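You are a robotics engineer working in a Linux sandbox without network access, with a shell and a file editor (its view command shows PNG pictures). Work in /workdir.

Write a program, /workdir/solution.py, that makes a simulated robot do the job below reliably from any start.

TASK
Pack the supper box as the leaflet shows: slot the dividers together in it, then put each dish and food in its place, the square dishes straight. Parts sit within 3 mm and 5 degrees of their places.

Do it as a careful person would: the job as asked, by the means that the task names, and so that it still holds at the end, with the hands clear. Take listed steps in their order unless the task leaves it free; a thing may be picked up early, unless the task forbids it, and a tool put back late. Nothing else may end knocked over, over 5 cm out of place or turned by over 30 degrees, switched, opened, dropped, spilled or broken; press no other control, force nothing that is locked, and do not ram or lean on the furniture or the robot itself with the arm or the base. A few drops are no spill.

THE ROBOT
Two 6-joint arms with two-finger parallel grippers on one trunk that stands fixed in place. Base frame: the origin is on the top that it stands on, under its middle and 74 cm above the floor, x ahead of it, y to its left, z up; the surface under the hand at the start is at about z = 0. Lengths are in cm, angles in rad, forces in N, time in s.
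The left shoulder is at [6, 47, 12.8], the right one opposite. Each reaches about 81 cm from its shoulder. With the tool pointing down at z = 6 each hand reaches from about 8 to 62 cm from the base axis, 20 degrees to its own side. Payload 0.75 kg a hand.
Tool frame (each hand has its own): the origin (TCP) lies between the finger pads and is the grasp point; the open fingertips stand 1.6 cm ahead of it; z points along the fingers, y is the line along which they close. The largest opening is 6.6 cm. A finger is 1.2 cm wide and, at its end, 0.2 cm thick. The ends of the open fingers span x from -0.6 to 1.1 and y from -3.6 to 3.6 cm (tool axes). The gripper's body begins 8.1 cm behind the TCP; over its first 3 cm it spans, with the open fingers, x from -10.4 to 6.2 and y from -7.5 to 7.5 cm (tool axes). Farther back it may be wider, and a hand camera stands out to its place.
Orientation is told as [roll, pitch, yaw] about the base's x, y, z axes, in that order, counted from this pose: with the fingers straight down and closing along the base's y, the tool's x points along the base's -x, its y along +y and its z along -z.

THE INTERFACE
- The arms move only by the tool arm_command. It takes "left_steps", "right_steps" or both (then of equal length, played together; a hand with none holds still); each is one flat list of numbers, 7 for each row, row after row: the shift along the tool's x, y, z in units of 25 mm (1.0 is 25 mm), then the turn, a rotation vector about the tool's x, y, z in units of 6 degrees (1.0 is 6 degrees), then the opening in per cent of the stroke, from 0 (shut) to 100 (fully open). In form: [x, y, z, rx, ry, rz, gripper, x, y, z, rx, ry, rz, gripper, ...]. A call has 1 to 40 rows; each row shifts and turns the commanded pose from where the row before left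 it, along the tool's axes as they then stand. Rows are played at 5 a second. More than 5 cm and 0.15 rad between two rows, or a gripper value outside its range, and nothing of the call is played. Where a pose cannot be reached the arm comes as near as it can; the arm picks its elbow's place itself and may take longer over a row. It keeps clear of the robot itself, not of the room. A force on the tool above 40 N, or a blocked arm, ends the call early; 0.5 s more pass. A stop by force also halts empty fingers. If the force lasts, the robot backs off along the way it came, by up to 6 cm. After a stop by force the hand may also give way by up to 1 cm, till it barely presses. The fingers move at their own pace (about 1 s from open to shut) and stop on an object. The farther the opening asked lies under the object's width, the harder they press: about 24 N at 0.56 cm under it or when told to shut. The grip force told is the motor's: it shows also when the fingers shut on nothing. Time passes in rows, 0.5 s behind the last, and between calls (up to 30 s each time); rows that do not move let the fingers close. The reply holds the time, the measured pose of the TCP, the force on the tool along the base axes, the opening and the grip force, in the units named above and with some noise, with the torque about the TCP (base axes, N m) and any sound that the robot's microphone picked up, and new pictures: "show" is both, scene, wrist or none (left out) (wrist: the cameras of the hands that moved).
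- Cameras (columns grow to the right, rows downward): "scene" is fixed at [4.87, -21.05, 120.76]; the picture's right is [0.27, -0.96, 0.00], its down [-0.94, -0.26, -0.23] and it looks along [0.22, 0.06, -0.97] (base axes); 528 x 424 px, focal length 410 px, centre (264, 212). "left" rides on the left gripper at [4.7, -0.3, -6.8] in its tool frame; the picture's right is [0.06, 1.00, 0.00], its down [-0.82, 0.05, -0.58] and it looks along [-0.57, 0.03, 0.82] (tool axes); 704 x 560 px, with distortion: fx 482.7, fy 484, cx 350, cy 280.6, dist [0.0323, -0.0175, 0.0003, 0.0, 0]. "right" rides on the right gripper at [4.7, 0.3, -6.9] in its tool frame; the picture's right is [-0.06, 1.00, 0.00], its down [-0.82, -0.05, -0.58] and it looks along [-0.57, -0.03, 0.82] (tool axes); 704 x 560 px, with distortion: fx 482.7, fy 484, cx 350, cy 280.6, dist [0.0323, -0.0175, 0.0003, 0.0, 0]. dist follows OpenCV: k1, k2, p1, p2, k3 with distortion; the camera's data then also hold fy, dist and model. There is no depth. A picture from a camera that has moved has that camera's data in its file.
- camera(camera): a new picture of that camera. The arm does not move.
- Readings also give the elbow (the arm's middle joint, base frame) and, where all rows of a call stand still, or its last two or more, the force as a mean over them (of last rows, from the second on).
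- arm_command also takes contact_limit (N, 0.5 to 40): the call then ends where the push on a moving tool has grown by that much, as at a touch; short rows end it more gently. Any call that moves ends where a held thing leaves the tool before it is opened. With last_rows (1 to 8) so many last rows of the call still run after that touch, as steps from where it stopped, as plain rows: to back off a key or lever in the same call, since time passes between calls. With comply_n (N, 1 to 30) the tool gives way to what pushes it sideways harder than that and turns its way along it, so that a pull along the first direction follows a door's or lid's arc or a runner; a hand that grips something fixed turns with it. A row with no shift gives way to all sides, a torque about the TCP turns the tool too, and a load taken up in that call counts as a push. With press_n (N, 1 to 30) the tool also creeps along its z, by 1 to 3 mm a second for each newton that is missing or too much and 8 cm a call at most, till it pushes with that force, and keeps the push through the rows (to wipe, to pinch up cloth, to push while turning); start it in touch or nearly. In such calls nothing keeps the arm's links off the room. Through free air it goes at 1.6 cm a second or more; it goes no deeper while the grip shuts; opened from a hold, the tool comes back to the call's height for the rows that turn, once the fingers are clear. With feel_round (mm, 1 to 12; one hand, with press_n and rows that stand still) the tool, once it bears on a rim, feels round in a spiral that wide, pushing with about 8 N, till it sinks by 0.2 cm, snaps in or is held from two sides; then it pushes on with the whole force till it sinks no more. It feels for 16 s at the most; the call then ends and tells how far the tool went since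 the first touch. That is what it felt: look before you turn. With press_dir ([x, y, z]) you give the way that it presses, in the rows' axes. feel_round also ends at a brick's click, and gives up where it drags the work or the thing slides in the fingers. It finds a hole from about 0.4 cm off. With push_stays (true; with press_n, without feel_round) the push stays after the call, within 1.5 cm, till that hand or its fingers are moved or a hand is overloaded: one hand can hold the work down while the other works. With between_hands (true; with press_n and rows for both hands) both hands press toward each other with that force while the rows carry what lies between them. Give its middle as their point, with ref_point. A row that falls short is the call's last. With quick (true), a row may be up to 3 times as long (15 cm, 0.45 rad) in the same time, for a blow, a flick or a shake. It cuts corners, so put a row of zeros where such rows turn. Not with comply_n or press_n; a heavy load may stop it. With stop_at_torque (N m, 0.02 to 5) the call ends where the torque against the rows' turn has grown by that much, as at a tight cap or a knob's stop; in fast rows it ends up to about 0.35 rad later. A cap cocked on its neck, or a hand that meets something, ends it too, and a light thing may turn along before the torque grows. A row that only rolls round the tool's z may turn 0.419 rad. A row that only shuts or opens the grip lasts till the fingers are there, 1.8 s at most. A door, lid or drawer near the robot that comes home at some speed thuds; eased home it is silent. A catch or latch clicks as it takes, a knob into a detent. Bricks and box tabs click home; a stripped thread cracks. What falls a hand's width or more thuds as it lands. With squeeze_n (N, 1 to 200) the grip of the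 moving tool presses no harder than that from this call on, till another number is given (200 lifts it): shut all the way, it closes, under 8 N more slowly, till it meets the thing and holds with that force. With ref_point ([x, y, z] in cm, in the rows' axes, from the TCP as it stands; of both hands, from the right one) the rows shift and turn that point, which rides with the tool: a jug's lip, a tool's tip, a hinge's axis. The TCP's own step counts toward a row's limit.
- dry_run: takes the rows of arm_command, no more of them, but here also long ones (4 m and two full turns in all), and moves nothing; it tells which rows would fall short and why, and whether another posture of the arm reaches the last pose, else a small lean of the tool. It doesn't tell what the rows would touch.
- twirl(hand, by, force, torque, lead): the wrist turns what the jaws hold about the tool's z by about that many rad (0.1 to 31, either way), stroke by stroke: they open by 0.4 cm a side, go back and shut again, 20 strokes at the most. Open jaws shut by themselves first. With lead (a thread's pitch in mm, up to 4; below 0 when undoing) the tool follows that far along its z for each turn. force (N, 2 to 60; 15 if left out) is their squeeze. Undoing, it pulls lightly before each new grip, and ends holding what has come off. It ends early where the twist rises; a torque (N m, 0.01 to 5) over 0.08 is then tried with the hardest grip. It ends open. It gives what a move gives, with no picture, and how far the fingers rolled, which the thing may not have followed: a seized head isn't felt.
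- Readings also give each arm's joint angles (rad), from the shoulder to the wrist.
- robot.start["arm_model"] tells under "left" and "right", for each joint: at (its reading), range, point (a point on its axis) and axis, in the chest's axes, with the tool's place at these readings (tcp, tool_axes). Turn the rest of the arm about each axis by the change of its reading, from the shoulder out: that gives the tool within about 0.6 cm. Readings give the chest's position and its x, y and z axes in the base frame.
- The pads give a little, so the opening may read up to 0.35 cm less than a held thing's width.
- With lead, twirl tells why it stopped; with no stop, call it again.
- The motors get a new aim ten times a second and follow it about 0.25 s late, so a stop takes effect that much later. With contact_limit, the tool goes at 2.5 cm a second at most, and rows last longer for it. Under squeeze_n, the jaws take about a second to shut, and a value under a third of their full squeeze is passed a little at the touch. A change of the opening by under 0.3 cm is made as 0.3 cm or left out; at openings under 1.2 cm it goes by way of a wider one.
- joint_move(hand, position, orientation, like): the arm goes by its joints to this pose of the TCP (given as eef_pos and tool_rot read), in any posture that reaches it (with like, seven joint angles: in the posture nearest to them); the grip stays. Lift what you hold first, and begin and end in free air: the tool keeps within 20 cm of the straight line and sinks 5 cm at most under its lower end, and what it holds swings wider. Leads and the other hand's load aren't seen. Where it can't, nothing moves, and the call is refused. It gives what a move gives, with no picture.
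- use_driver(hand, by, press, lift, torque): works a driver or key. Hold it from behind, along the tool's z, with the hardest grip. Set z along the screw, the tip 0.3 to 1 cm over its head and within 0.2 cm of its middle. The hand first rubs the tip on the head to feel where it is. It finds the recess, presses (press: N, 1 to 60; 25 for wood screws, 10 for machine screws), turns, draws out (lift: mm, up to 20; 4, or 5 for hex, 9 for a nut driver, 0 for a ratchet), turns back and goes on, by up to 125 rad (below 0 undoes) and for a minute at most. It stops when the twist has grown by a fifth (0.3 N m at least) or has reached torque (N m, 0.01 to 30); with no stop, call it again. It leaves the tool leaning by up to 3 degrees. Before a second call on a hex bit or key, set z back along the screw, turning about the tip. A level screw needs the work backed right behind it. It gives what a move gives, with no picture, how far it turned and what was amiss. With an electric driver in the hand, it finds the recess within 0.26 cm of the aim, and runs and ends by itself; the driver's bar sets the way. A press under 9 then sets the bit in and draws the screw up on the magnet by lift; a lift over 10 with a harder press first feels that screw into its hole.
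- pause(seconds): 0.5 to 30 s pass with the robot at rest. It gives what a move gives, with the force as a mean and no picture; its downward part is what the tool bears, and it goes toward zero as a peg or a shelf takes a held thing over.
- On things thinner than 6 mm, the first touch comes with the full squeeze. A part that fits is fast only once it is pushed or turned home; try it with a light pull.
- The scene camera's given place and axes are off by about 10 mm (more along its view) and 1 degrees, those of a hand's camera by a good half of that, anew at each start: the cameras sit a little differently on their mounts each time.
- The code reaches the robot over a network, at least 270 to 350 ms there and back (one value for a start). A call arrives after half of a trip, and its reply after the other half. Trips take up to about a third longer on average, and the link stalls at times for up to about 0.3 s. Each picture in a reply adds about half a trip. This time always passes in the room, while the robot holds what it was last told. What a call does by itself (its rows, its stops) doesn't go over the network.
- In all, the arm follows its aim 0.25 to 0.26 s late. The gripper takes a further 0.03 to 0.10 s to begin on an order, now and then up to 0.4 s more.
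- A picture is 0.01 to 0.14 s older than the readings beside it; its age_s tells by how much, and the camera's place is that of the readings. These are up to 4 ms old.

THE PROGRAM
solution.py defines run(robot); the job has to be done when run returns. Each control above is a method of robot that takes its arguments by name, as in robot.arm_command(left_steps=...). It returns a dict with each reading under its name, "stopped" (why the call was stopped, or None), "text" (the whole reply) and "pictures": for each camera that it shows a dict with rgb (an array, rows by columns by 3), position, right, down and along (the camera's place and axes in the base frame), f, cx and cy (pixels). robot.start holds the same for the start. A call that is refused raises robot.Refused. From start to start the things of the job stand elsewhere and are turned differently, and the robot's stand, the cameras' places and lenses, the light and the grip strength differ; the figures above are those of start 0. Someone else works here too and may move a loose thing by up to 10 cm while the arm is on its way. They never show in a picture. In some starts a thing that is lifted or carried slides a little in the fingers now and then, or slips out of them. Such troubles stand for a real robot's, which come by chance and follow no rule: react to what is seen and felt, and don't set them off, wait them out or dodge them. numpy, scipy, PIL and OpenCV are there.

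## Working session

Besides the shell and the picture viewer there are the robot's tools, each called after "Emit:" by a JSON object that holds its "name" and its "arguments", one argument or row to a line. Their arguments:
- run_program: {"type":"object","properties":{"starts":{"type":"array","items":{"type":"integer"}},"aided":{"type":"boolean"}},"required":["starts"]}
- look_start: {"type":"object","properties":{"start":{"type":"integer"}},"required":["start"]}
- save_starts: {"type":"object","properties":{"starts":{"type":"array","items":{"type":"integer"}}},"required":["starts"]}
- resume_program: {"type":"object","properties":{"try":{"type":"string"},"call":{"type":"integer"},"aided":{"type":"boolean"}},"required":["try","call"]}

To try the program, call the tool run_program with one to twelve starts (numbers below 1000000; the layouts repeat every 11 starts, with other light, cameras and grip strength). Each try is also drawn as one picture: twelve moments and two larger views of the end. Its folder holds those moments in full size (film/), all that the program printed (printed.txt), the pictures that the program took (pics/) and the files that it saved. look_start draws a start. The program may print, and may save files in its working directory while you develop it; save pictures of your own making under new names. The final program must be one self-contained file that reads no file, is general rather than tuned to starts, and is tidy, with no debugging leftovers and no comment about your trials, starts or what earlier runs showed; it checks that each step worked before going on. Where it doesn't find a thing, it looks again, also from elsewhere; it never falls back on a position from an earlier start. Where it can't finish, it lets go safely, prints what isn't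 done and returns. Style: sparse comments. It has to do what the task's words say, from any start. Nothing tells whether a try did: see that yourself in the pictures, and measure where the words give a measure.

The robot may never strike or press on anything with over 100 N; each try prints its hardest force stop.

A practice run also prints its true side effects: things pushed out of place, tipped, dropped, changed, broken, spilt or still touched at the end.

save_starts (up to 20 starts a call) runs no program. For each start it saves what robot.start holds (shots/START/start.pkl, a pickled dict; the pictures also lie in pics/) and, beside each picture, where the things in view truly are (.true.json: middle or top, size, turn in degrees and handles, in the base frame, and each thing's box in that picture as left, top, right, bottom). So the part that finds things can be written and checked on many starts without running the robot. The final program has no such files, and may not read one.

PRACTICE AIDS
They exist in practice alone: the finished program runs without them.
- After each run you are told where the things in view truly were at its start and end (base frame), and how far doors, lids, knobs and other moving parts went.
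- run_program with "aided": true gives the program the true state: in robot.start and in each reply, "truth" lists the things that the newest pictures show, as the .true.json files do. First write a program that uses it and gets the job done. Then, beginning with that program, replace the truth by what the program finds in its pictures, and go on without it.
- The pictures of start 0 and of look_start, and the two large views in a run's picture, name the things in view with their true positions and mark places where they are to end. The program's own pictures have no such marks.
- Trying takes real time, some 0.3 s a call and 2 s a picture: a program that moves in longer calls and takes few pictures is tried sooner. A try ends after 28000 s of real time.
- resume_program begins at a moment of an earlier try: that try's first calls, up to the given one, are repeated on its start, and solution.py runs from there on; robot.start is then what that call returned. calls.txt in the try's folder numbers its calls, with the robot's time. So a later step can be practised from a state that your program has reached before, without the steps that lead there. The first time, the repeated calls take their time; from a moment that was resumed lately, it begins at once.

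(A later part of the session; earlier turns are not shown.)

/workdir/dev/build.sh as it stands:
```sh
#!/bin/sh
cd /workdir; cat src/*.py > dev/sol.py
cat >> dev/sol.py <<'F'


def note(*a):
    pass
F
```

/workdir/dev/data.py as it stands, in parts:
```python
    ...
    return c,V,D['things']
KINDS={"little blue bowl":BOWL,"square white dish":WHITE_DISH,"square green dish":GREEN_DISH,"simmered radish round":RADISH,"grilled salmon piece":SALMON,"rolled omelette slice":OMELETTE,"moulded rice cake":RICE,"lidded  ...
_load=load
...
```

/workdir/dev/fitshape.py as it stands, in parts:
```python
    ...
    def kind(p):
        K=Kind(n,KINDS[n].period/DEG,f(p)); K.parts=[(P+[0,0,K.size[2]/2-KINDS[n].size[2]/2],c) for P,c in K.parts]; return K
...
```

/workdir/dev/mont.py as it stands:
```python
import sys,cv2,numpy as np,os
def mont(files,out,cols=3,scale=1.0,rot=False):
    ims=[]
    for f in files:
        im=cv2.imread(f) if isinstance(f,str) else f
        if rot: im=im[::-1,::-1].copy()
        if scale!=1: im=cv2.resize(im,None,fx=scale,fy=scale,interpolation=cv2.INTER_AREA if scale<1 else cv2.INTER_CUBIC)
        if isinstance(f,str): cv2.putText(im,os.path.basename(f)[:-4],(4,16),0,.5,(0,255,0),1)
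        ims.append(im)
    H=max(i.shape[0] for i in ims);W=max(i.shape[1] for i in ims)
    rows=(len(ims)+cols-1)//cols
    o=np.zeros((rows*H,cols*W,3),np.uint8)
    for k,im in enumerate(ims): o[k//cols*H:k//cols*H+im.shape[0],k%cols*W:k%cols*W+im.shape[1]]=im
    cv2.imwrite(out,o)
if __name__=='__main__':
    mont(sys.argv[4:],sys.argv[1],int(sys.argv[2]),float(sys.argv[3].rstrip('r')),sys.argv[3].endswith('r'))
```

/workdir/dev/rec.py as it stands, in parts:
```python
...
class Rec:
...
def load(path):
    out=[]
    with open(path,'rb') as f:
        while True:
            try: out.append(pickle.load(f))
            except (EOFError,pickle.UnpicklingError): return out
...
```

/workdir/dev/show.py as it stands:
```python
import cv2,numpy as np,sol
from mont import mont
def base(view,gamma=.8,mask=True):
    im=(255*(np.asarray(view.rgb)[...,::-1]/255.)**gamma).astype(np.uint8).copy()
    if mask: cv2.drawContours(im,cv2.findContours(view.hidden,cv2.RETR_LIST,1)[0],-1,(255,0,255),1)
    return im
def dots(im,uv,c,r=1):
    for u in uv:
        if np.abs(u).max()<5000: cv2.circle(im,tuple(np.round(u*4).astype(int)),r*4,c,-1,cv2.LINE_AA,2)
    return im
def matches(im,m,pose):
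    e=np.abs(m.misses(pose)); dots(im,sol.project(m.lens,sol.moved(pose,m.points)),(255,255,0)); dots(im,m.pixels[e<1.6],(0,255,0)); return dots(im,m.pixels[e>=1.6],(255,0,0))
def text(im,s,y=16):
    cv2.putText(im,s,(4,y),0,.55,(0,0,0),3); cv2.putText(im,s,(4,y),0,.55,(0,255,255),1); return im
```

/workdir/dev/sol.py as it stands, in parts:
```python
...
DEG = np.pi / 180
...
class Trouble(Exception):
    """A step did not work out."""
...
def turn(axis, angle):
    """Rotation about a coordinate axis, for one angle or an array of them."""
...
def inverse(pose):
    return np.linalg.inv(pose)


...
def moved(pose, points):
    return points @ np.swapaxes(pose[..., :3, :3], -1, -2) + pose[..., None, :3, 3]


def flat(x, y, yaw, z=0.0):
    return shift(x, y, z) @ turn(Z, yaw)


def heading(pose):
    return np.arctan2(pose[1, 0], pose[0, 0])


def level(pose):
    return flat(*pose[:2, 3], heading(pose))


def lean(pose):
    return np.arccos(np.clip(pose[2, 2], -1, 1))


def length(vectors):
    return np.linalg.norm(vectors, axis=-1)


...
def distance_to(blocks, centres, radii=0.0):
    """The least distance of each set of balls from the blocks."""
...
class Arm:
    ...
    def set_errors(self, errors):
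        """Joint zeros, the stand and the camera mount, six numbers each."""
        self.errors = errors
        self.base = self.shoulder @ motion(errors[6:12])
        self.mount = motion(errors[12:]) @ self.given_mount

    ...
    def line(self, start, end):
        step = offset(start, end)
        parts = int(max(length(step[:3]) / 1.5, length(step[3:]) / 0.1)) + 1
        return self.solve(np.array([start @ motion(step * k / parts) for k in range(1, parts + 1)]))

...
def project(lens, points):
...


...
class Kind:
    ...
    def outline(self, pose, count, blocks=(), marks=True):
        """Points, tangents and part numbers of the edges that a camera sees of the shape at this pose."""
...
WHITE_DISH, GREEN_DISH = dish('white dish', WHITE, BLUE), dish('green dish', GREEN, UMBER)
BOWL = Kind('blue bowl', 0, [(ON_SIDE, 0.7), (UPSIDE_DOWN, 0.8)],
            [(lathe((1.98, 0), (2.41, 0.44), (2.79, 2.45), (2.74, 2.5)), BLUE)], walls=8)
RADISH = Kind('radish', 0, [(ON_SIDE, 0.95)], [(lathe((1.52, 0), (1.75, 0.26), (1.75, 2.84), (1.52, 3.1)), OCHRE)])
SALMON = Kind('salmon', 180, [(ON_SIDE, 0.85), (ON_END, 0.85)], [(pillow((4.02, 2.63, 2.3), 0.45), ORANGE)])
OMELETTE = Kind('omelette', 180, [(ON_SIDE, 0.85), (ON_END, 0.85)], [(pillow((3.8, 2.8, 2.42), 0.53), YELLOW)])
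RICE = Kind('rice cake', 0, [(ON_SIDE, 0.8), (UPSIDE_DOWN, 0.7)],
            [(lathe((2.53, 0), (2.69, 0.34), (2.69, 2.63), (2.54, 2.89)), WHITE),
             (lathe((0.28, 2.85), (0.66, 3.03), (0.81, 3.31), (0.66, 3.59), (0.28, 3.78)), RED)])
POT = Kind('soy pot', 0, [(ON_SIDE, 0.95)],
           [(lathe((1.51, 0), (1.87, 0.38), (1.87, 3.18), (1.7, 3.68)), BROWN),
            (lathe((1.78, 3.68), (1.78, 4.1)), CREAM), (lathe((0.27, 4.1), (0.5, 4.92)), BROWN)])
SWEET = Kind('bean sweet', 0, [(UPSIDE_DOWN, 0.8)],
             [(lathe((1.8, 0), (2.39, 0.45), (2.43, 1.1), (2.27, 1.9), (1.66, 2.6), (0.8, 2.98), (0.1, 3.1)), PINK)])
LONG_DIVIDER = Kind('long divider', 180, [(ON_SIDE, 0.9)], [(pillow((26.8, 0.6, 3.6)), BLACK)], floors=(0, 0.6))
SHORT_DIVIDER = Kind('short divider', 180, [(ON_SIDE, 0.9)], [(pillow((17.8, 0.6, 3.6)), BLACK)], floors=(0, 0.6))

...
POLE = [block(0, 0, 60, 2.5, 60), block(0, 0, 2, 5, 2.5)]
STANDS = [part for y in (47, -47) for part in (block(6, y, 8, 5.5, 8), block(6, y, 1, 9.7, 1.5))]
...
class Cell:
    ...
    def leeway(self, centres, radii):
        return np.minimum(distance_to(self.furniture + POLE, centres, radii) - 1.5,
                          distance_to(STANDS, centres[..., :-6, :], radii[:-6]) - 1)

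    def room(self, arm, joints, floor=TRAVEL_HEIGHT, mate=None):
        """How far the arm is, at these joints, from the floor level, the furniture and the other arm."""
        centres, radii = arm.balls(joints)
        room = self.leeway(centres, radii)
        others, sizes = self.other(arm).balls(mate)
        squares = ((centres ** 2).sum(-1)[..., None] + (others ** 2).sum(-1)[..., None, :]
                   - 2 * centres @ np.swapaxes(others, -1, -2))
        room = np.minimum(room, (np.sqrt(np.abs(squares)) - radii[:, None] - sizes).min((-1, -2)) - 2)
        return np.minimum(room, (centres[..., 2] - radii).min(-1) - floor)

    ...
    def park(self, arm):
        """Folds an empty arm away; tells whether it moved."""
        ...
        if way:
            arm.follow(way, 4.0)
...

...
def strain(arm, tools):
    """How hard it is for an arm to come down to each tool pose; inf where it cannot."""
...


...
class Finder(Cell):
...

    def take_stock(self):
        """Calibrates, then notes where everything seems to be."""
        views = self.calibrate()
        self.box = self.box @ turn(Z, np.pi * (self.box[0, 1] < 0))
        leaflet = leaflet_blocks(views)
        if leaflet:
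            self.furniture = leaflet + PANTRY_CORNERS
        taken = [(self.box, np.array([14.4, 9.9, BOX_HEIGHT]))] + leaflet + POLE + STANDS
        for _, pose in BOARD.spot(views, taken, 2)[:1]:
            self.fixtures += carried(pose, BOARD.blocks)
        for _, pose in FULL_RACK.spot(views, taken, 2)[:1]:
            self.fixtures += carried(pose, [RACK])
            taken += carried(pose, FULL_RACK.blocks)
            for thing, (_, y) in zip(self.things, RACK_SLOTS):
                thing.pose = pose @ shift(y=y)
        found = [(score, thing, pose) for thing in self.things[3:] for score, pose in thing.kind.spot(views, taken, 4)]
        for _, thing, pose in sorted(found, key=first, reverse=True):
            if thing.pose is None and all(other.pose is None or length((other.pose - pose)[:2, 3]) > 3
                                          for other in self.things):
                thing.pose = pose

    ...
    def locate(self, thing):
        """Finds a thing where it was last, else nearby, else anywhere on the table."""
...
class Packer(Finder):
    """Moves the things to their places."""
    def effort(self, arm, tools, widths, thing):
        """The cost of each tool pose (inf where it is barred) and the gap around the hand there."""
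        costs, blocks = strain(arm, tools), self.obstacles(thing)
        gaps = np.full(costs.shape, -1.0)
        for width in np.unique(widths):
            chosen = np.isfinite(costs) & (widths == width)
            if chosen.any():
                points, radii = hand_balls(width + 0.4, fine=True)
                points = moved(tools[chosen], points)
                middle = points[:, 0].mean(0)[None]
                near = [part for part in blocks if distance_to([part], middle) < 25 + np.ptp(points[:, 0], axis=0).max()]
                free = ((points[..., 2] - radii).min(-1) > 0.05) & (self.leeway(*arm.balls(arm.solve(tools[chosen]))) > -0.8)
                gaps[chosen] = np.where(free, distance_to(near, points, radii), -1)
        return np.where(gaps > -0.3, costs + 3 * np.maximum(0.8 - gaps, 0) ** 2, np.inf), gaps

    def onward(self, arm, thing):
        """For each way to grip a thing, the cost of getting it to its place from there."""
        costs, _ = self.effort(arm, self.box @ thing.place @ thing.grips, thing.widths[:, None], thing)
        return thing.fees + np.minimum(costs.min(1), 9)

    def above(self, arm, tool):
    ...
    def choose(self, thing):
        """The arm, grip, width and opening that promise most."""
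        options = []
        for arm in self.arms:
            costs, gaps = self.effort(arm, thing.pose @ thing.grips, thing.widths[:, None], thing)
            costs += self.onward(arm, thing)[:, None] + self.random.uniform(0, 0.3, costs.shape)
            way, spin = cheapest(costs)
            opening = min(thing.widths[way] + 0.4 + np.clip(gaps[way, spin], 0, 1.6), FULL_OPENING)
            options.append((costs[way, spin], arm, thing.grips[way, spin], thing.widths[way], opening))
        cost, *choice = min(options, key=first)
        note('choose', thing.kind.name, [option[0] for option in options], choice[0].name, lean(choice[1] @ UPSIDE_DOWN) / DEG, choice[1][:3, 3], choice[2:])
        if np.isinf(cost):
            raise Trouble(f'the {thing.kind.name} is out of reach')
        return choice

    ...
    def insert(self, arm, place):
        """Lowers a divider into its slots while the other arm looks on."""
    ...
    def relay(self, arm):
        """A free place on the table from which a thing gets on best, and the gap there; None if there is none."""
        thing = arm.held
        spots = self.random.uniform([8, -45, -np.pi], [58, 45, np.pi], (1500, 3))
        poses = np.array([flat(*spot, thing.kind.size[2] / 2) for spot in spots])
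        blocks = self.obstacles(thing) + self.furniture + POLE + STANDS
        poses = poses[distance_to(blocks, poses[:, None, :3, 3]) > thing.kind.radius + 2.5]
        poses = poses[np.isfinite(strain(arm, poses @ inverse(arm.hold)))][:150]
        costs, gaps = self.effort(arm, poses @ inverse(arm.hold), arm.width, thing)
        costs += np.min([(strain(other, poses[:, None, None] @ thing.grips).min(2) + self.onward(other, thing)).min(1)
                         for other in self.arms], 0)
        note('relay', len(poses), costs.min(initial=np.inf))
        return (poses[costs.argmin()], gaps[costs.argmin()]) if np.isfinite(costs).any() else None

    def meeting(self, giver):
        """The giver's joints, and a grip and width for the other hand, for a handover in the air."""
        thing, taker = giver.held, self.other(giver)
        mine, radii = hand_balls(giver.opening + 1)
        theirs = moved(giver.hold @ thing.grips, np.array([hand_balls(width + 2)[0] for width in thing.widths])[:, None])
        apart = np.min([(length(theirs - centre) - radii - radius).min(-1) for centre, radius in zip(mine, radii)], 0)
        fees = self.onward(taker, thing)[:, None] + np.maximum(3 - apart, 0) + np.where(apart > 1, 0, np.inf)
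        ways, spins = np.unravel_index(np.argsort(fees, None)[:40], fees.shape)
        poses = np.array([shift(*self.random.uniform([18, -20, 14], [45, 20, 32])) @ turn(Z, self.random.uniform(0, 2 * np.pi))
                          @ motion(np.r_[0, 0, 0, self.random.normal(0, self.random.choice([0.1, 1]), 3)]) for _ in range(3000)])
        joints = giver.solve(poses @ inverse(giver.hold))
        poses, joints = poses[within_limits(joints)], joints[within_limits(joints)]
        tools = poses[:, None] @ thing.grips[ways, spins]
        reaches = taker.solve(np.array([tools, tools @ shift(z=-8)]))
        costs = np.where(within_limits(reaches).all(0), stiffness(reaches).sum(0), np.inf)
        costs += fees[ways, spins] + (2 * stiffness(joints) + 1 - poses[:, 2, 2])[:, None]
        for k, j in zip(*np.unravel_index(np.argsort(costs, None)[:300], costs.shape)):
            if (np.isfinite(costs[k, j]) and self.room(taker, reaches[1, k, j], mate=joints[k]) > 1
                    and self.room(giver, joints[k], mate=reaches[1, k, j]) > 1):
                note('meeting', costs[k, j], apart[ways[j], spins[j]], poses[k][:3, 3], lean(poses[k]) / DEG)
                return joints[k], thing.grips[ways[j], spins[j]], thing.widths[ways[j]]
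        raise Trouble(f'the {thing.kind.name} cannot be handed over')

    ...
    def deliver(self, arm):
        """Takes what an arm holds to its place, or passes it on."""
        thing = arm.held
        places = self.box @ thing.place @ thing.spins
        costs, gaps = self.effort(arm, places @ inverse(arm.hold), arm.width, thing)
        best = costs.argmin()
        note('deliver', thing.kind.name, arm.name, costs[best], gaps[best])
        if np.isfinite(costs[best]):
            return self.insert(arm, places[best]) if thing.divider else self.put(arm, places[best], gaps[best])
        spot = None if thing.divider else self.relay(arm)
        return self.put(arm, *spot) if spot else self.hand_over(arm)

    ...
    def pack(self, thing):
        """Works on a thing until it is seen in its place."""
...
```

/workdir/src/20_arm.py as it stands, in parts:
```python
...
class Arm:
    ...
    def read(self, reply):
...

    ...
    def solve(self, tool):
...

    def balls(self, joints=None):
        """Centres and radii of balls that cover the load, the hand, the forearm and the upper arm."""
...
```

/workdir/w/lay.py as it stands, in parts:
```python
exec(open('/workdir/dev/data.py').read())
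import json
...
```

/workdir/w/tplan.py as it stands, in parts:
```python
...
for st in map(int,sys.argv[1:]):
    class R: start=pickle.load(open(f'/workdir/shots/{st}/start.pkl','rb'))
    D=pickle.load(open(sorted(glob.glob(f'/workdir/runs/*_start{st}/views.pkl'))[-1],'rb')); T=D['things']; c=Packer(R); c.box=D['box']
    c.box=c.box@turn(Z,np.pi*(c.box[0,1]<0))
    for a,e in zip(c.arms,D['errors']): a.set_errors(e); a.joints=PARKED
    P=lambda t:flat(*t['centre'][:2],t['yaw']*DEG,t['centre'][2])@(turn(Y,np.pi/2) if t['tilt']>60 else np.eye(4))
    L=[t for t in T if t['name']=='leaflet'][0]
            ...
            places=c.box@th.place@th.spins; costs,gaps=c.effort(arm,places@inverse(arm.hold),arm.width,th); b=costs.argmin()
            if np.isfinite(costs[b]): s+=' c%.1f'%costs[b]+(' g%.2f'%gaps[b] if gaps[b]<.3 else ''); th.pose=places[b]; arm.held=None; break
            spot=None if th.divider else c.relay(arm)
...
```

View /workdir/w/a.png

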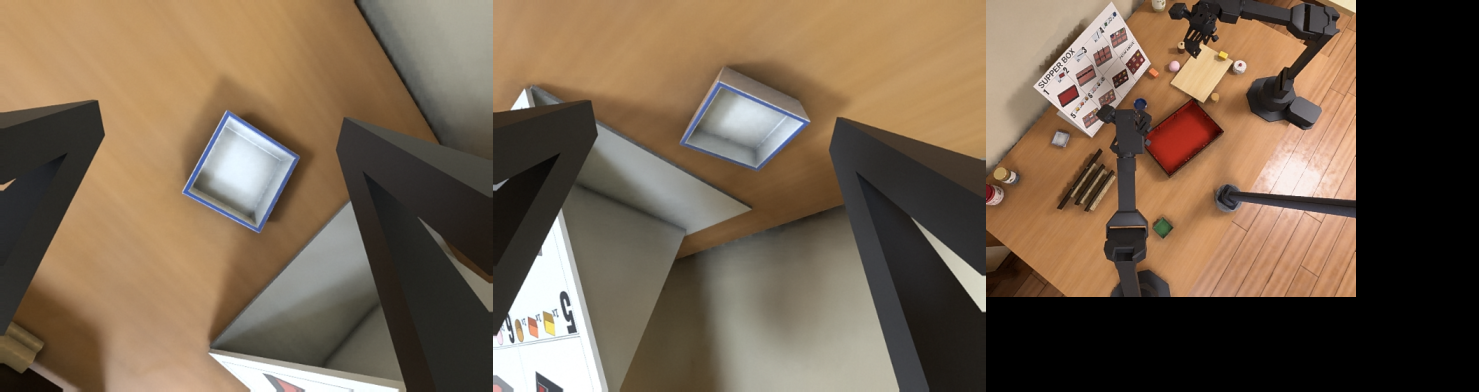

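```bash
cd /workdir && export OMP_NUM_THREADS=1 && cat > dev/ed.py <<'E'
def sub(f,a,b):
    import glob
    f=glob.glob('/workdir/src/%s*'%f)[0]; s=open(f).read(); assert s.count(a)==1,(f,a,s.count(a)); open(f,'w').write(s.replace(a,b))
E
python3 - <<'E'
exec(open('dev/ed.py').read())
sub('60','''        return np.minimum(distance_to(self.furniture + POLE, centres, radii) - 1.5,
                          distance_to(STANDS, centres[..., :-6, :], radii[:-6]) - 1)
''','''        return np.minimum(distance_to(self.furniture + POLE, centres, radii),
                          distance_to(STANDS, centres[..., :-6, :], radii[:-6]))
''')
sub('60',"room = self.leeway(centres, radii)","room = self.leeway(centres, radii) - 1.4")
sub('80','''                middle = points[:, 0].mean(0)[None]
                near = [part for part in blocks if distance_to([part], middle) < 25 + np.ptp(points[:, 0], axis=0).max()]
                free = ((points[..., 2] - radii).min(-1) > 0.05) & (self.leeway(*arm.balls(arm.solve(tools[chosen]))) > -0.8)
                gaps[chosen] = np.where(free, distance_to(near, points, radii), -1)
        return np.where(gaps > -0.3, costs + 3 * np.maximum(0.8 - gaps, 0) ** 2, np.inf), gaps
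''','''                near = [part for part in blocks if distance_to([part], points[:, 0]) < 20]
                leeway = self.leeway(*arm.balls(arm.solve(tools[chosen])))
                free = ((points[..., 2] - radii).min(-1) > 0.05) & (leeway > 0.1)
                gaps[chosen] = np.where(free, distance_to(near, points, radii), -1)
                costs[chosen] += np.maximum(2 - leeway, 0) ** 2
        return np.where(gaps > -0.05, costs + 2 * np.maximum(0.8 - gaps, 0) ** 2, np.inf), gaps
''')
sub('80',"np.minimum(costs.min(1), 9)","np.minimum(costs.min(1), 7 if thing.divider else 4)")
E
sh dev/build.sh; python3 w/tplan.py 0 1 2 3 4 5 & python3 w/tplan.py 6 7 8 9 10 > w/f.txt; wait; cat w/f.txt
```

```text
0 1s  | long d L30@2 c0.7 | short  R40@5 c0.4 | short  R30@5 c0.6 | green  L0 T(22,2) R0 c1.0 g0.12 | white  L0 T(13,-6) R0 c1.0 g0.12 | blue b R0 c0.2 | omelet R0 c0.1 | salmon R0 c0.1 | radish R0 c0.6 | bean s R0 c0.3 | soy po R0 c0.0 | rice c R0 c0.2
1 2s  | long d L15@0 c0.2 | short  L0@3 c0.2 | short  L30@3 c0.3 | green  L15 T(17,-0) R0 c1.8 g0.12 | white  L0 T(22,10) L0 T(23,11) L0 T(16,7) L0 T(19,9) L0 T(17,8) | blue b L0 c0.3 | omelet R15 c0.3 | salmon R30 c0.4 | radish R40 c1.8 g0.12 | bean s R0 c0.4 | soy po R15 c0.1 | rice c R15 T(18,-1) L0 c0.2
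2 1s  | long d R40@7 c0.1 | short  L15@3 c0.3 | short  L30@3 c0.3 | green  R0 c1.0 g0.12 | white  R15 c1.2 g0.04 | blue b L15 c0.4 | omelet R0 c0.1 | salmon R0 c0.1 | radish R15 c0.7 g0.22 | bean s R15 c0.8 g0.16 | soy po R40(o0.6) c0.2 | rice c R0 c0.2
3 1s  | long d L40@0 c0.5 | short  L15@3 c0.3 | short  L30@3 c1.0 | green  L15 T(25,5) R0 c1.0 g0.12 | white  R15 c1.2 g0.04 | blue b R15 c0.2 | omelet R0(o0.6) c0.1 | salmon R0 c0.1 | radish R150 c0.8 g0.17 | bean s R0 c0.3 | soy po R30 c0.1 | rice c R0 c0.2
4 1s  | long d L15@2 c0.5 | short  L15@3 c0.1 | short  L30@3 c0.3 | green  L15 T(10,7) R0 c1.0 g0.12 | white  L15 c1.3 g0.04 | blue b L0 c0.1 | omelet R0 c0.1 | salmon R0 c0.1 | radish R15 c0.7 g0.22 | bean s R0 c0.3 | soy po R0 c0.0 | rice c R0 c0.2
5 1s  | long d L30@0 c0.4 | short  R30@3 c0.0 | short  R30@3 c0.1 | green  L0 T(12,-4) R0 c0.9 g0.12 | white  L30 T(12,-13) R0 c1.0 g0.12 | blue b R0 c0.2 | omelet R15 c0.2 | salmon R0 c0.1 | radish R0 c0.5 | bean s R15 c0.8 g0.16 | soy po R0 c0.0 | rice c R0 c0.2
6 2s  | long d L15@0 c0.4 | short  L15@3 c0.1 | short  L0@3 H40@3 c0.1 | green  L15 T(14,-3) R0 c1.0 g0.12 | white  L0 T(12,-1) R0 c1.1 g0.12 | blue b L0 c0.2 | omelet R0 c0.1 | salmon R15 c1.4 g-0.03 | radish R15 c0.9 g0.23 | bean s R0 c0.3 | soy po R15 c0.0 | rice c R0 c0.3
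7 1s  | long d L15@2 c0.3 | short  L15@3 c0.1 | short  L40@3 c0.7 | green  L0 T(12,-4) R0 c1.0 g0.12 | white  L50 T(13,6) R0 c1.0 g0.12 | blue b R15 c0.2 | omelet R0 c0.1 | salmon R0 c0.1 | radish R0 c0.5 | bean s R0 c0.3 | soy po R0 c0.0 | rice c R0 c0.2
8 1s  | long d L0@0 c0.0 | short  L0@3 c0.0 | short  L0@3 c0.0 | green  L0 c1.0 g0.12 | white  L0 c0.9 g0.12 | blue b L0 c0.1 | omelet L30 c0.3 | salmon R30 c1.5 g-0.04 | radish R15 c1.0 g0.23 | bean s R0 c0.6 | soy po R0 c0.1 | rice c R0 c0.2
9 1s  | long d L15@0 c0.1 | short  L15@3 c0.1 | short  L15@3 c0.0 | green  L0 c1.2 g0.12 | white  L15 c1.4 g0.04 | blue b L30 c1.2 g0.11 | omelet R0 c0.1 | salmon R15 c0.2 | radish R30 c1.0 g0.17 | bean s R15 c1.2 g0.11 | soy po R30 c0.2 | rice c R0 T(16,-2) L15 c0.8 g0.23
10 1s  | long d L40@0 c0.4 | short  L30@3 c0.4 | short  R30@5 c0.8 | green  L30 T(14,-0) R0 c1.0 g0.12 | white  L0 T(12,2) R0 c1.0 g0.12 | blue b R15 c0.2 | omelet R0 c0.1 | salmon R0 c0.1 | radish R0 c0.4 | bean s R0 c0.3 | soy po R0 c0.0 | rice c R0 c0.1
```

```bash
cd /workdir && export OMP_NUM_THREADS=1 && python3 - <<'E'
exec(open('dev/ed.py').read())
sub('80',"return np.where(gaps > -0.05, costs + 2 * np.maximum(0.8 - gaps, 0) ** 2, np.inf), gaps",
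"""costs += 2 * np.maximum(0.8 - gaps, 0) ** 2 + 15 * np.maximum(0.1 - gaps, 0)
        return np.where(gaps > -0.18, costs, np.inf), gaps""")
sub('80','''    def onward(self, arm, thing):
        """For each way to grip a thing, the cost of getting it to its place from there."""
        costs, _ = self.effort(arm, self.box @ thing.place @ thing.grips, thing.widths[:, None], thing)
        return thing.fees + np.minimum(costs.min(1), 7 if thing.divider else 4)
''','''    def onward(self, thing):
        """The cost of getting a thing to its place for each arm and way to grip it, and that of a detour."""
        tools = self.box @ thing.place @ thing.grips
        costs = np.array([self.effort(arm, tools, thing.widths[:, None], thing)[0].min(1) for arm in self.arms])
        detour = (costs + thing.fees).min() + (6 if thing.divider else 2.5)
        if np.isinf(detour):
            raise Trouble(f'the place of the {thing.kind.name} is out of reach')
        return dict(zip(self.arms, thing.fees + np.minimum(costs, detour))), detour
''')
sub('80','''        options = []
        for arm in self.arms:
''','''        options = []
        for arm, onward in self.onward(thing)[0].items():
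''')
sub('80',"costs += self.onward(arm, thing)[:, None] +","costs += onward[:, None] +")
sub('80','''        costs += np.min([(strain(other, poses[:, None, None] @ thing.grips).min(2) + self.onward(other, thing)).min(1)
                         for other in self.arms], 0)
''','''        costs += np.min([(strain(other, poses[:, None, None] @ thing.grips).min(2) + onward).min(1)
                         for other, onward in self.onward(thing)[0].items()], 0)
''')
sub('80',"self.onward(taker, thing)[:, None]","self.onward(thing)[0][taker][:, None]")
sub('80',"        if np.isfinite(costs[best]):\n","        if costs[best] < self.onward(thing)[1] + 1:\n")
sub('70',"        self.box = self.box @ turn(Z, np.pi * (self.box[0, 1] < 0))\n","        self.box = min(self.box, self.box @ turn(Z, np.pi), key=self.awkwardness)\n")
sub('70','''    def take_stock(self):''','''    def awkwardness(self, box):
        """How hard the places are to reach; the box looks the same from both ends."""
        return sum(min((strain(arm, box @ thing.place @ thing.grips).min(1) + thing.fees * thing.widths).min()
                       for arm in self.arms) for thing in self.things[3:])

    def take_stock(self):''')
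s=open('w/tplan.py').read()
s=s.replace("    c.box=c.box@turn(Z,np.pi*(c.box[0,1]<0))\n","").replace("    P=lambda","    c.box=min(c.box,c.box@turn(Z,np.pi),key=c.awkwardness)\n    P=lambda").replace("if np.isfinite(costs[b]):","if costs[b]<c.onward(th)[1]+1:")
open('w/tplan.py','w').write(s)
E
sh dev/build.sh; python3 w/tplan.py 0 1 2 3 4 5 & python3 w/tplan.py 6 7 8 9 10 > w/f.txt; wait; cat w/f.txt
```

```text
0 2s  | long d L30@2 c0.7 | short  R40@5 c1.3 | short  R40@3 c0.4 | green  L0 T(22,2) R0 c1.0 g0.12 | white  L0 T(13,-6) R0 c0.9 g0.12 | blue b R0 c0.1 | omelet R0 c0.1 | salmon R0 c0.1 | radish R0 c0.4 | bean s R0 c0.4 | soy po R0 c0.0 | rice c R0 c0.2
1 2s  | long d L15@0 c0.2 | short  L30@3 c0.3 | short  L0@3 c0.2 | green  L0 c1.0 g0.12 | white  L0 c1.4 g0.12 | blue b L30 c1.4 g0.09 | omelet R30 c0.8 | salmon R15 c0.3 | radish R0 c0.5 | bean s R15 T(14,-0) L0 c0.5 | soy po R30 c0.3 | rice c R15 c0.8 g0.19
2 2s  | long d R40@7 c0.1 | short  L15@3 c0.3 | short  L30@3 c0.3 | green  R0 c1.0 g0.12 | white  R15 c2.0 g0.04 | blue b L15 c0.4 | omelet R0 c0.1 | salmon R0 c0.1 | radish R15 c0.7 g0.22 | bean s R15 c0.8 g0.16 | soy po R40(o0.6) c0.2 | rice c R0 c0.2
3 2s  | long d L40@0 c0.5 | short  L15@3 c0.3 | short  L30@3 c1.0 | green  L15 T(25,5) R0 c1.0 g0.12 | white  R15 c2.0 g0.04 | blue b R15 c0.2 | omelet R0(o0.6) c0.1 | salmon R0 c0.1 | radish R150 c0.8 g0.17 | bean s R0 c0.3 | soy po R30 c0.1 | rice c R0 c0.2
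4 2s  | long d L15@2 c0.5 | short  L30@3 c0.3 | short  L15@3 c0.1 | green  L15 T(10,7) R0 c1.0 g0.12 | white  L0 T(14,11) R15 c2.1 g0.04 | blue b R15 c0.2 | omelet R0 c0.1 | salmon R0 c0.1 | radish R15 c0.7 g0.22 | bean s R0 c0.3 | soy po R0 c0.0 | rice c R0 c0.2
5 2s  | long d L30@0 c0.4 | short  R30@3 c0.1 | short  R30@3 c0.0 | green  L0 c1.4 g0.12 | white  L30 T(12,-4) R0 c0.9 g0.12 | blue b R0 c0.1 | omelet R0 c0.1 | salmon R0 c0.1 | radish R0 c0.5 | bean s R15 c0.9 g0.16 | soy po R0 c0.0 | rice c R0 c0.1
6 3s  | long d L15@0 c0.4 | short  L0@3 H40@3 c0.1 | short  L0@3 c0.3 | green  L0 c1.0 g0.12 | white  L0 T(13,0) R0 c1.0 g0.12 | blue b L0 T(15,-0) R0 c0.1 | omelet R0 c0.3 | salmon R15 c3.4 g-0.03 | radish R0 c0.4 | bean s R15 c1.0 g0.16 | soy po R15 c0.1 | rice c R0 c0.2
7 2s  | long d L15@2 c0.3 | short  L40@3 c0.7 | short  L15@3 c0.1 | green  L0 c1.0 g0.12 | white  L50 T(9,8) R0 c0.9 g0.12 | blue b R0 c0.1 | omelet R0 c0.2 | salmon R0 c0.1 | radish R0 c0.4 | bean s R0 c0.4 | soy po R0 c0.0 | rice c R0 c0.2
8 2s  | long d L0@0 c0.0 | short  L0@3 c0.0 | short  L0@3 c0.0 | green  L0 c1.0 g0.12 | white  L0 c0.9 g0.12 | blue b L0 c0.1 | omelet L30 c0.3 | salmon R15 T(14,-7) L0 c0.1 | radish R15 c1.0 g0.23 | bean s R0 c0.6 | soy po R0 c0.1 | rice c R0 c0.2
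9 2s  | long d L15@0 c0.1 | short  L0@3 c0.1 | short  L15@3 c0.1 | green  L0 c1.7 g0.12 | white  L0 c1.0 g0.12 | blue b L0 c0.1 | omelet R0 T(12,-1) L15 c0.3 | salmon R30 c1.1 | radish R15 c0.9 g0.22 | bean s R15 c1.7 g0.09 | soy po R15 c0.1 | rice c R0 c0.2
10 2s  | long d L40@0 c0.4 | short  R30@5 c0.8 | short  L30@3 c0.4 | green  L30 T(14,-0) R0 c1.0 g0.12 | white  L0 T(12,2) R0 c1.0 g0.12 | blue b R15 c0.2 | omelet R0 c0.1 | salmon R0 c0.1 | radish R0 c0.4 | bean s R0 c0.3 | soy po R0 c0.0 | rice c R0 c0.2
```

```bash
cd /workdir && export OMP_NUM_THREADS=1 && df -h . | tail -1 && du -sh runs && ls runs/013_start1 && head -5 runs/013_start1/calls.txt && cat > src/90_run.py <<'E'

    def pack_all(self):
        for thing in self.things[3:]:
            try:
                self.locate(thing)
            except Trouble as trouble:
                print(trouble)
        for thing in self.things:
            self.pack(thing)


def run(robot):
    packer = Packer(robot)
    try:
        packer.take_stock()
        packer.pack_all()
        print('The supper box is packed.')
    except Trouble as trouble:
        print(f'Not finished: {trouble}.')
    for arm in packer.arms:
        packer.park(arm)
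E
cat > dev/harness.py <<'E'
"""dev wrapper: logging, overlays, checkpoints"""
import sys,os,pickle,time,traceback,glob
sys.path.insert(0,'/workdir/dev')
import sol; from sol import *
from rec import Rec,Replay,load,unpack,End
import show
from mont import mont
np.set_printoptions(precision=2,suppress=True,linewidth=250)
NAMES={BOWL:"little blue bowl",WHITE_DISH:"square white dish",GREEN_DISH:"square green dish",RADISH:"simmered radish round",SALMON:"grilled salmon piece",OMELETTE:"rolled omelette slice",RICE:"moulded rice cake",POT:"lidded soy pot",SWEET:"pink bean sweet",LONG_DIVIDER:'long divider',SHORT_DIVIDER:'short divider'}
ARM=('errors','aim','sag','way','jaws','hold','width','gain')
def state(p):
    return dict(arms=[{**{k:getattr(a,k) for k in ARM},'held':a.held and p.things.index(a.held)} for a in p.arms],things=[(t.pose,t.sure) for t in p.things],
                rest={k:v for k,v in vars(p).items() if k not in('arms','things')})
def restore(p,S):
    for a,d in zip(p.arms,S['arms']):
        for k in ARM: setattr(a,k,d[k])
        a.set_errors(d['errors']); a.held=None if d['held'] is None else p.things[d['held']]
    for t,(pose,sure) in zip(p.things,S['things']): t.pose,t.sure=pose,sure
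    vars(p).update(S['rest'])
def overlay(v,kind,pose):
    im=show.base(v); p=inverse(v.camera)@pose
    try:
        P,_,_=kind.outline(p,90); show.dots(im,project(v.lens,moved(p,P)),(255,255,0))
    except Exception: pass
    return im
class Log:
    def __init__(s,robot,base=0,pics=True):
        s.r=robot; s.f=open('log.txt','w'); s.base=base; s.p=None; s.t0=time.time(); s.k=0; s.pics=pics; os.makedirs('ov',exist_ok=True); os.makedirs('ck',exist_ok=True)
    def fmt(s,a):
        if isinstance(a,(View,Packer)): return ''
        if isinstance(a,Thing): return a.kind.name
        if isinstance(a,Kind): return a.name
        if isinstance(a,(float,np.floating)): return '%.2f'%a
        if isinstance(a,(list,tuple)): return ' '.join(s.fmt(b) for b in a)
        if isinstance(a,np.ndarray) and a.shape==(4,4): return '<%.2f %.2f %.2f y%.1f t%.1f>'%(*a[:3,3],heading(a)/DEG,lean(a)/DEG)
        if isinstance(a,np.ndarray): return ' '.join(str(a).split())
        return str(a)
    def truth(s,kind,pose):
        T=[t for t in s.r.last.get('truth') or [] if t['name']==NAMES.get(kind)]; B=s.r.truth.get('lacquer supper box')
        if not T or not B or s.p.box is None: return ''
        tb=flat(*B['centre'][:2],B['yaw']*DEG); tb=tb@turn(Z,np.pi*(tb[:2,0]@s.p.box[:2,0]<0)); M=s.p.box@inverse(tb)
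        t=min(T,key=lambda t:length(moved(M,np.array([t['centre']]))[0]-pose[:3,3])); tp=M@flat(*t['centre'][:2],t['yaw']*DEG,t['centre'][2]); per=kind.period/DEG
        return ' TRUE d%s y%.1f t%d'%(s.fmt(level(pose)[:3,:3].T@(tp-pose)[:3,3]),((heading(tp)-heading(pose))/DEG+per/2)%per-per/2 if per else 0,t['tilt'])
    def __call__(s,tag,*a):
        n=s.base+s.r.n; line=s.fmt(a)
        kind=next((x for x in a if isinstance(x,Kind)),None); pose=next((x for x in a if isinstance(x,np.ndarray) and x.shape==(4,4)),None)
        views=[v for x in a for v in (x if isinstance(x,list) else [x]) if isinstance(v,View)]
        if kind and pose is not None:
            line+=s.truth(kind,pose)
            if views and s.pics: mont([show.text(overlay(v,kind,pose),'%d %s'%(n,tag)) for v in views],'ov/%03d_%s.jpg'%(n,tag),len(views))
        if tag=='step': pickle.dump(state(a[0]),open('ck/%d.pkl'%n,'wb'))
        s.f.write('%d t%.0f r%.0f %s %s\n'%(n,s.r.last['time_s'],time.time()-s.t0,tag,' '.join(line.split()))); s.f.flush()
def go(robot,resume=None,body=None,record=True):
    robot=Rec(robot) if record else robot; log=Log(robot,resume[1] if resume else 0); sol.note=log
    sol.print=lambda *a:(log('PRINT',*a),print(*a))
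    init=Packer.__init__
    def hooked(p,r):
        log.p=p
        if resume:
            now=r.start; r.start=pickle.load(open('/workdir/runs/%s/start.pkl'%resume[0],'rb')); init(p,r)
            restore(p,pickle.load(open('/workdir/runs/%s/ck/%d.pkl'%resume,'rb')))
            for a in p.arms: a.read(now)
            p.take_stock=lambda:None
        else: init(p,r)
        pickle.dump(r.start,open('start.pkl','wb'))
    Packer.__init__=hooked
    try: body(Packer(robot)) if body else sol.run(robot)
    except Exception: log('CRASH',traceback.format_exc()); print(traceback.format_exc()[-600:])
    finally: Packer.__init__=init
E
cat > solution.py <<'E'
import sys; sys.path.insert(0,'/workdir/dev')
import harness
def run(robot):
    harness.go(robot)
E
sh dev/build.sh; python3 -c "
import sys; sys.path.insert(0,'dev'); import harness"
```

```text
/dev/vda        252G  3.3G   78G   5% /
1.8G	runs
calls.txt
film
film.png
pics
printed.txt
rec.pkl
solution.py
views.pkl
1 3.4 s arm_command
2 7.5 s arm_command
3 8.5 s arm_command
4 11.0 s arm_command
5 12.0 s arm_command
```

Emit:
{"name": "run_program", "arguments": {
  "starts": [8,9],
  "aided": true
}}

```text
start 8: the program ran to its end; ended at 1208 s after 519 calls; force stops 0; side effects: sb long is still touched; picture: runs/015_start8/film.png
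truly, at the start (base frame, cm): lacquer supper box middle [23.1, 7.2, 2.2], turned -7.0 degrees; long divider middle [51.1, 29.6, 2.4], turned -89.0 degrees; short divider middle [42.2, 29.5, 2.4], turned -89.0 degrees; short divider middle [46.7, 29.5, 2.4], turned -89.0 degrees; little blue bowl middle [30.1, 25.1, 1.3], turned 2.0 degrees; square white dish middle [15.8, 30.5, 0.9], turned -146.0 degrees; square green dish middle [23.6, 40.2, 0.9], turned -71.0 degrees; simmered radish round middle [45.3, -29.5, 1.6], turned 108.0 degrees; grilled salmon piece middle [49.0, -6.1, 1.2], turned -166.0 degrees; rolled omelette slice middle [20.4, -15.7, 1.2], turned -51.0 degrees; moulded rice cake middle [39.8, -17.9, 3.1], turned 25.0 degrees; lidded soy pot middle [38.7, -28.6, 3.7], turned 100.0 degrees; food board middle [32.4, -26.0, 0.6], turned -90.0 degrees; divider rack middle [46.7, 29.5, 0.8], turned -89.0 degrees; leaflet middle [66.0, 7.0, 13.3], turned -90.0 degrees
truly, at the end (base frame, cm): lacquer supper box middle [20.6, 16.3, 6.0], turned 177.0 degrees; long divider middle [20.6, 16.2, 9.5], turned 177.0 degrees; short divider middle [42.0, 29.5, 2.4], turned -89.0 degrees; short divider middle [46.6, 29.5, 2.4], turned -89.0 degrees; square white dish middle [15.8, 30.5, 0.9], turned -146.0 degrees; square green dish middle [23.6, 40.2, 0.9], turned -71.0 degrees; simmered radish round middle [45.3, -29.5, 1.6], turned 108.0 degrees; grilled salmon piece middle [49.0, -6.1, 1.2], turned -166.0 degrees; rolled omelette slice middle [20.4, -15.7, 1.2], turned -51.0 degrees; moulded rice cake middle [39.8, -17.9, 3.1], turned 25.0 degrees; lidded soy pot middle [38.7, -28.6, 3.7], turned 100.0 degrees; divider rack middle [46.5, 29.5, 0.8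], turned -89.0 degrees; food board middle [32.4, -26.0, 0.6], turned -90.0 degrees; rice vinegar bottle middle [68.9, -45.0, 10.0], turned -99.0 degrees; pickled shallots jar middle [67.7, -55.0, 4.5], turned -86.0 degrees
long divider: the long divider did not enter its slots
long divider: the box was not where it had been
long divider: the box was not where it had been
long divider: the box was not where it had been
long divider: the box was not found again
long divider: the box was not found again
long divider: the box was not where it had been
long divider: the box was not found again
long divider: the box was not where it had been
long divider: the box was not found again
long divider: the box was not found again
long divider: the right arm was stopped (out of reach)
long divider: the box was not where it had been
long divider: the box was not found again
long divider: the box was not found again
long divider: the box was not found again
long divider: the right arm was stopped (out of reach)
long divider: the right arm was stopped (out of reach)
long divider: the box was not where it had been
long divider: the box was not found again
long divider: the right arm was stopped (out of reach)
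long divider: the box was not found again
long divider: the box was not found again
long divider: the right arm was stopped (out of reach)
long divider: the box was not found again
long divider: the box was not found again
long divider: the box was not found again
long divider: the right arm was stopped (out of reach)
Not finished: the long divider is not in its place.

start 9: the program ran to its end; ended at 1277 s after 550 calls; force stops 0; side effects: sb long is still touched; picture: runs/015_start9/film.png
truly, at the start (base frame, cm): lacquer supper box middle [38.1, 1.9, 2.2], turned -177.0 degrees; long divider middle [53.2, 34.9, 2.4], turned -86.0 degrees; short divider middle [44.3, 34.4, 2.4], turned -86.0 degrees; short divider middle [48.7, 34.6, 2.4], turned -86.0 degrees; little blue bowl middle [28.6, 18.2, 1.3], turned -42.0 degrees; square white dish middle [22.9, 30.3, 0.9], turned -29.0 degrees; square green dish middle [25.0, 46.6, 0.9], turned -127.0 degrees; simmered radish round middle [23.9, -37.1, 1.6], turned -108.0 degrees; grilled salmon piece middle [49.9, -16.1, 1.2], turned -88.0 degrees; rolled omelette slice middle [33.9, -19.6, 2.1], turned 43.0 degrees; moulded rice cake middle [42.9, -25.1, 3.1], turned 123.0 degrees; lidded soy pot middle [52.4, -29.3, 2.5], turned -108.0 degrees; pink bean sweet middle [31.3, -45.0, 2.8], turned -31.0 degrees; divider rack middle [48.7, 34.6, 0.8], turned -86.0 degrees; food board middle [37.4, -33.1, 0.6], turned -91.0 degrees; leaflet middle [68.2, 0.2, 13.3], turned -94.0 degrees
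truly, at the end (base frame, cm): lacquer supper box middle [39.1, 12.0, 6.6], turned -171.0 degrees; long divider middle [39.2, 12.0, 9.8], turned 9.0 degrees; short divider middle [44.2, 34.3, 2.4], turned -86.0 degrees; short divider middle [48.7, 34.6, 2.4], turned -86.0 degrees; square white dish middle [22.9, 30.3, 0.9], turned -29.0 degrees; square green dish middle [25.0, 46.6, 0.9], turned -127.0 degrees; simmered radish round middle [23.9, -37.1, 1.6], turned -108.0 degrees; grilled salmon piece middle [49.9, -16.1, 1.2], turned -88.0 degrees; rolled omelette slice middle [33.9, -19.6, 2.1], turned 43.0 degrees; moulded rice cake middle [39.4, -31.1, 3.1], turned 121.0 degrees; lidded soy pot middle [52.4, -29.3, 2.5], turned -108.0 degrees; pink bean sweet middle [31.3, -45.0, 2.8], turned -31.0 degrees; divider rack middle [48.7, 34.6, 0.8], turned -86.0 degrees; food board middle [37.4, -33.1, 0.6], turned -91.0 degrees; leaflet middle [68.2, 0.2, 13.3], turned -94.0 degrees
the left arm was stopped (out of reach)
long divider: the long divider did not enter its slots
long divider: the long divider did not enter its slots
long divider: the box was not found again
long divider: the box was not found again
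long divider: the box was not found again
long divider: the box was not where it had been
long divider: the box was not where it had been
long divider: the long divider did not enter its slots
long divider: the box was not where it had been
long divider: the box was not found again
long divider: the box was not where it had been
long divider: the box was not found again
long divider: the box was not where it had been
long divider: the box was not found again
long divider: the box was not where it had been
long divider: the box was not found again
long divider: the box was not where it had been
long divider: the box was not found again
long divider: the box was not found again
long divider: the box was not found again
long divider: the box was not found again
long divider: the box was not found again
long divider: the box was not where it had been
long divider: the box was not where it had been
long divider: the box was not found again
long divider: the long divider did not enter its slots
long divider: the box was not found again
long divider: the box was not found again
Not finished: the long divider is not in its place.
```

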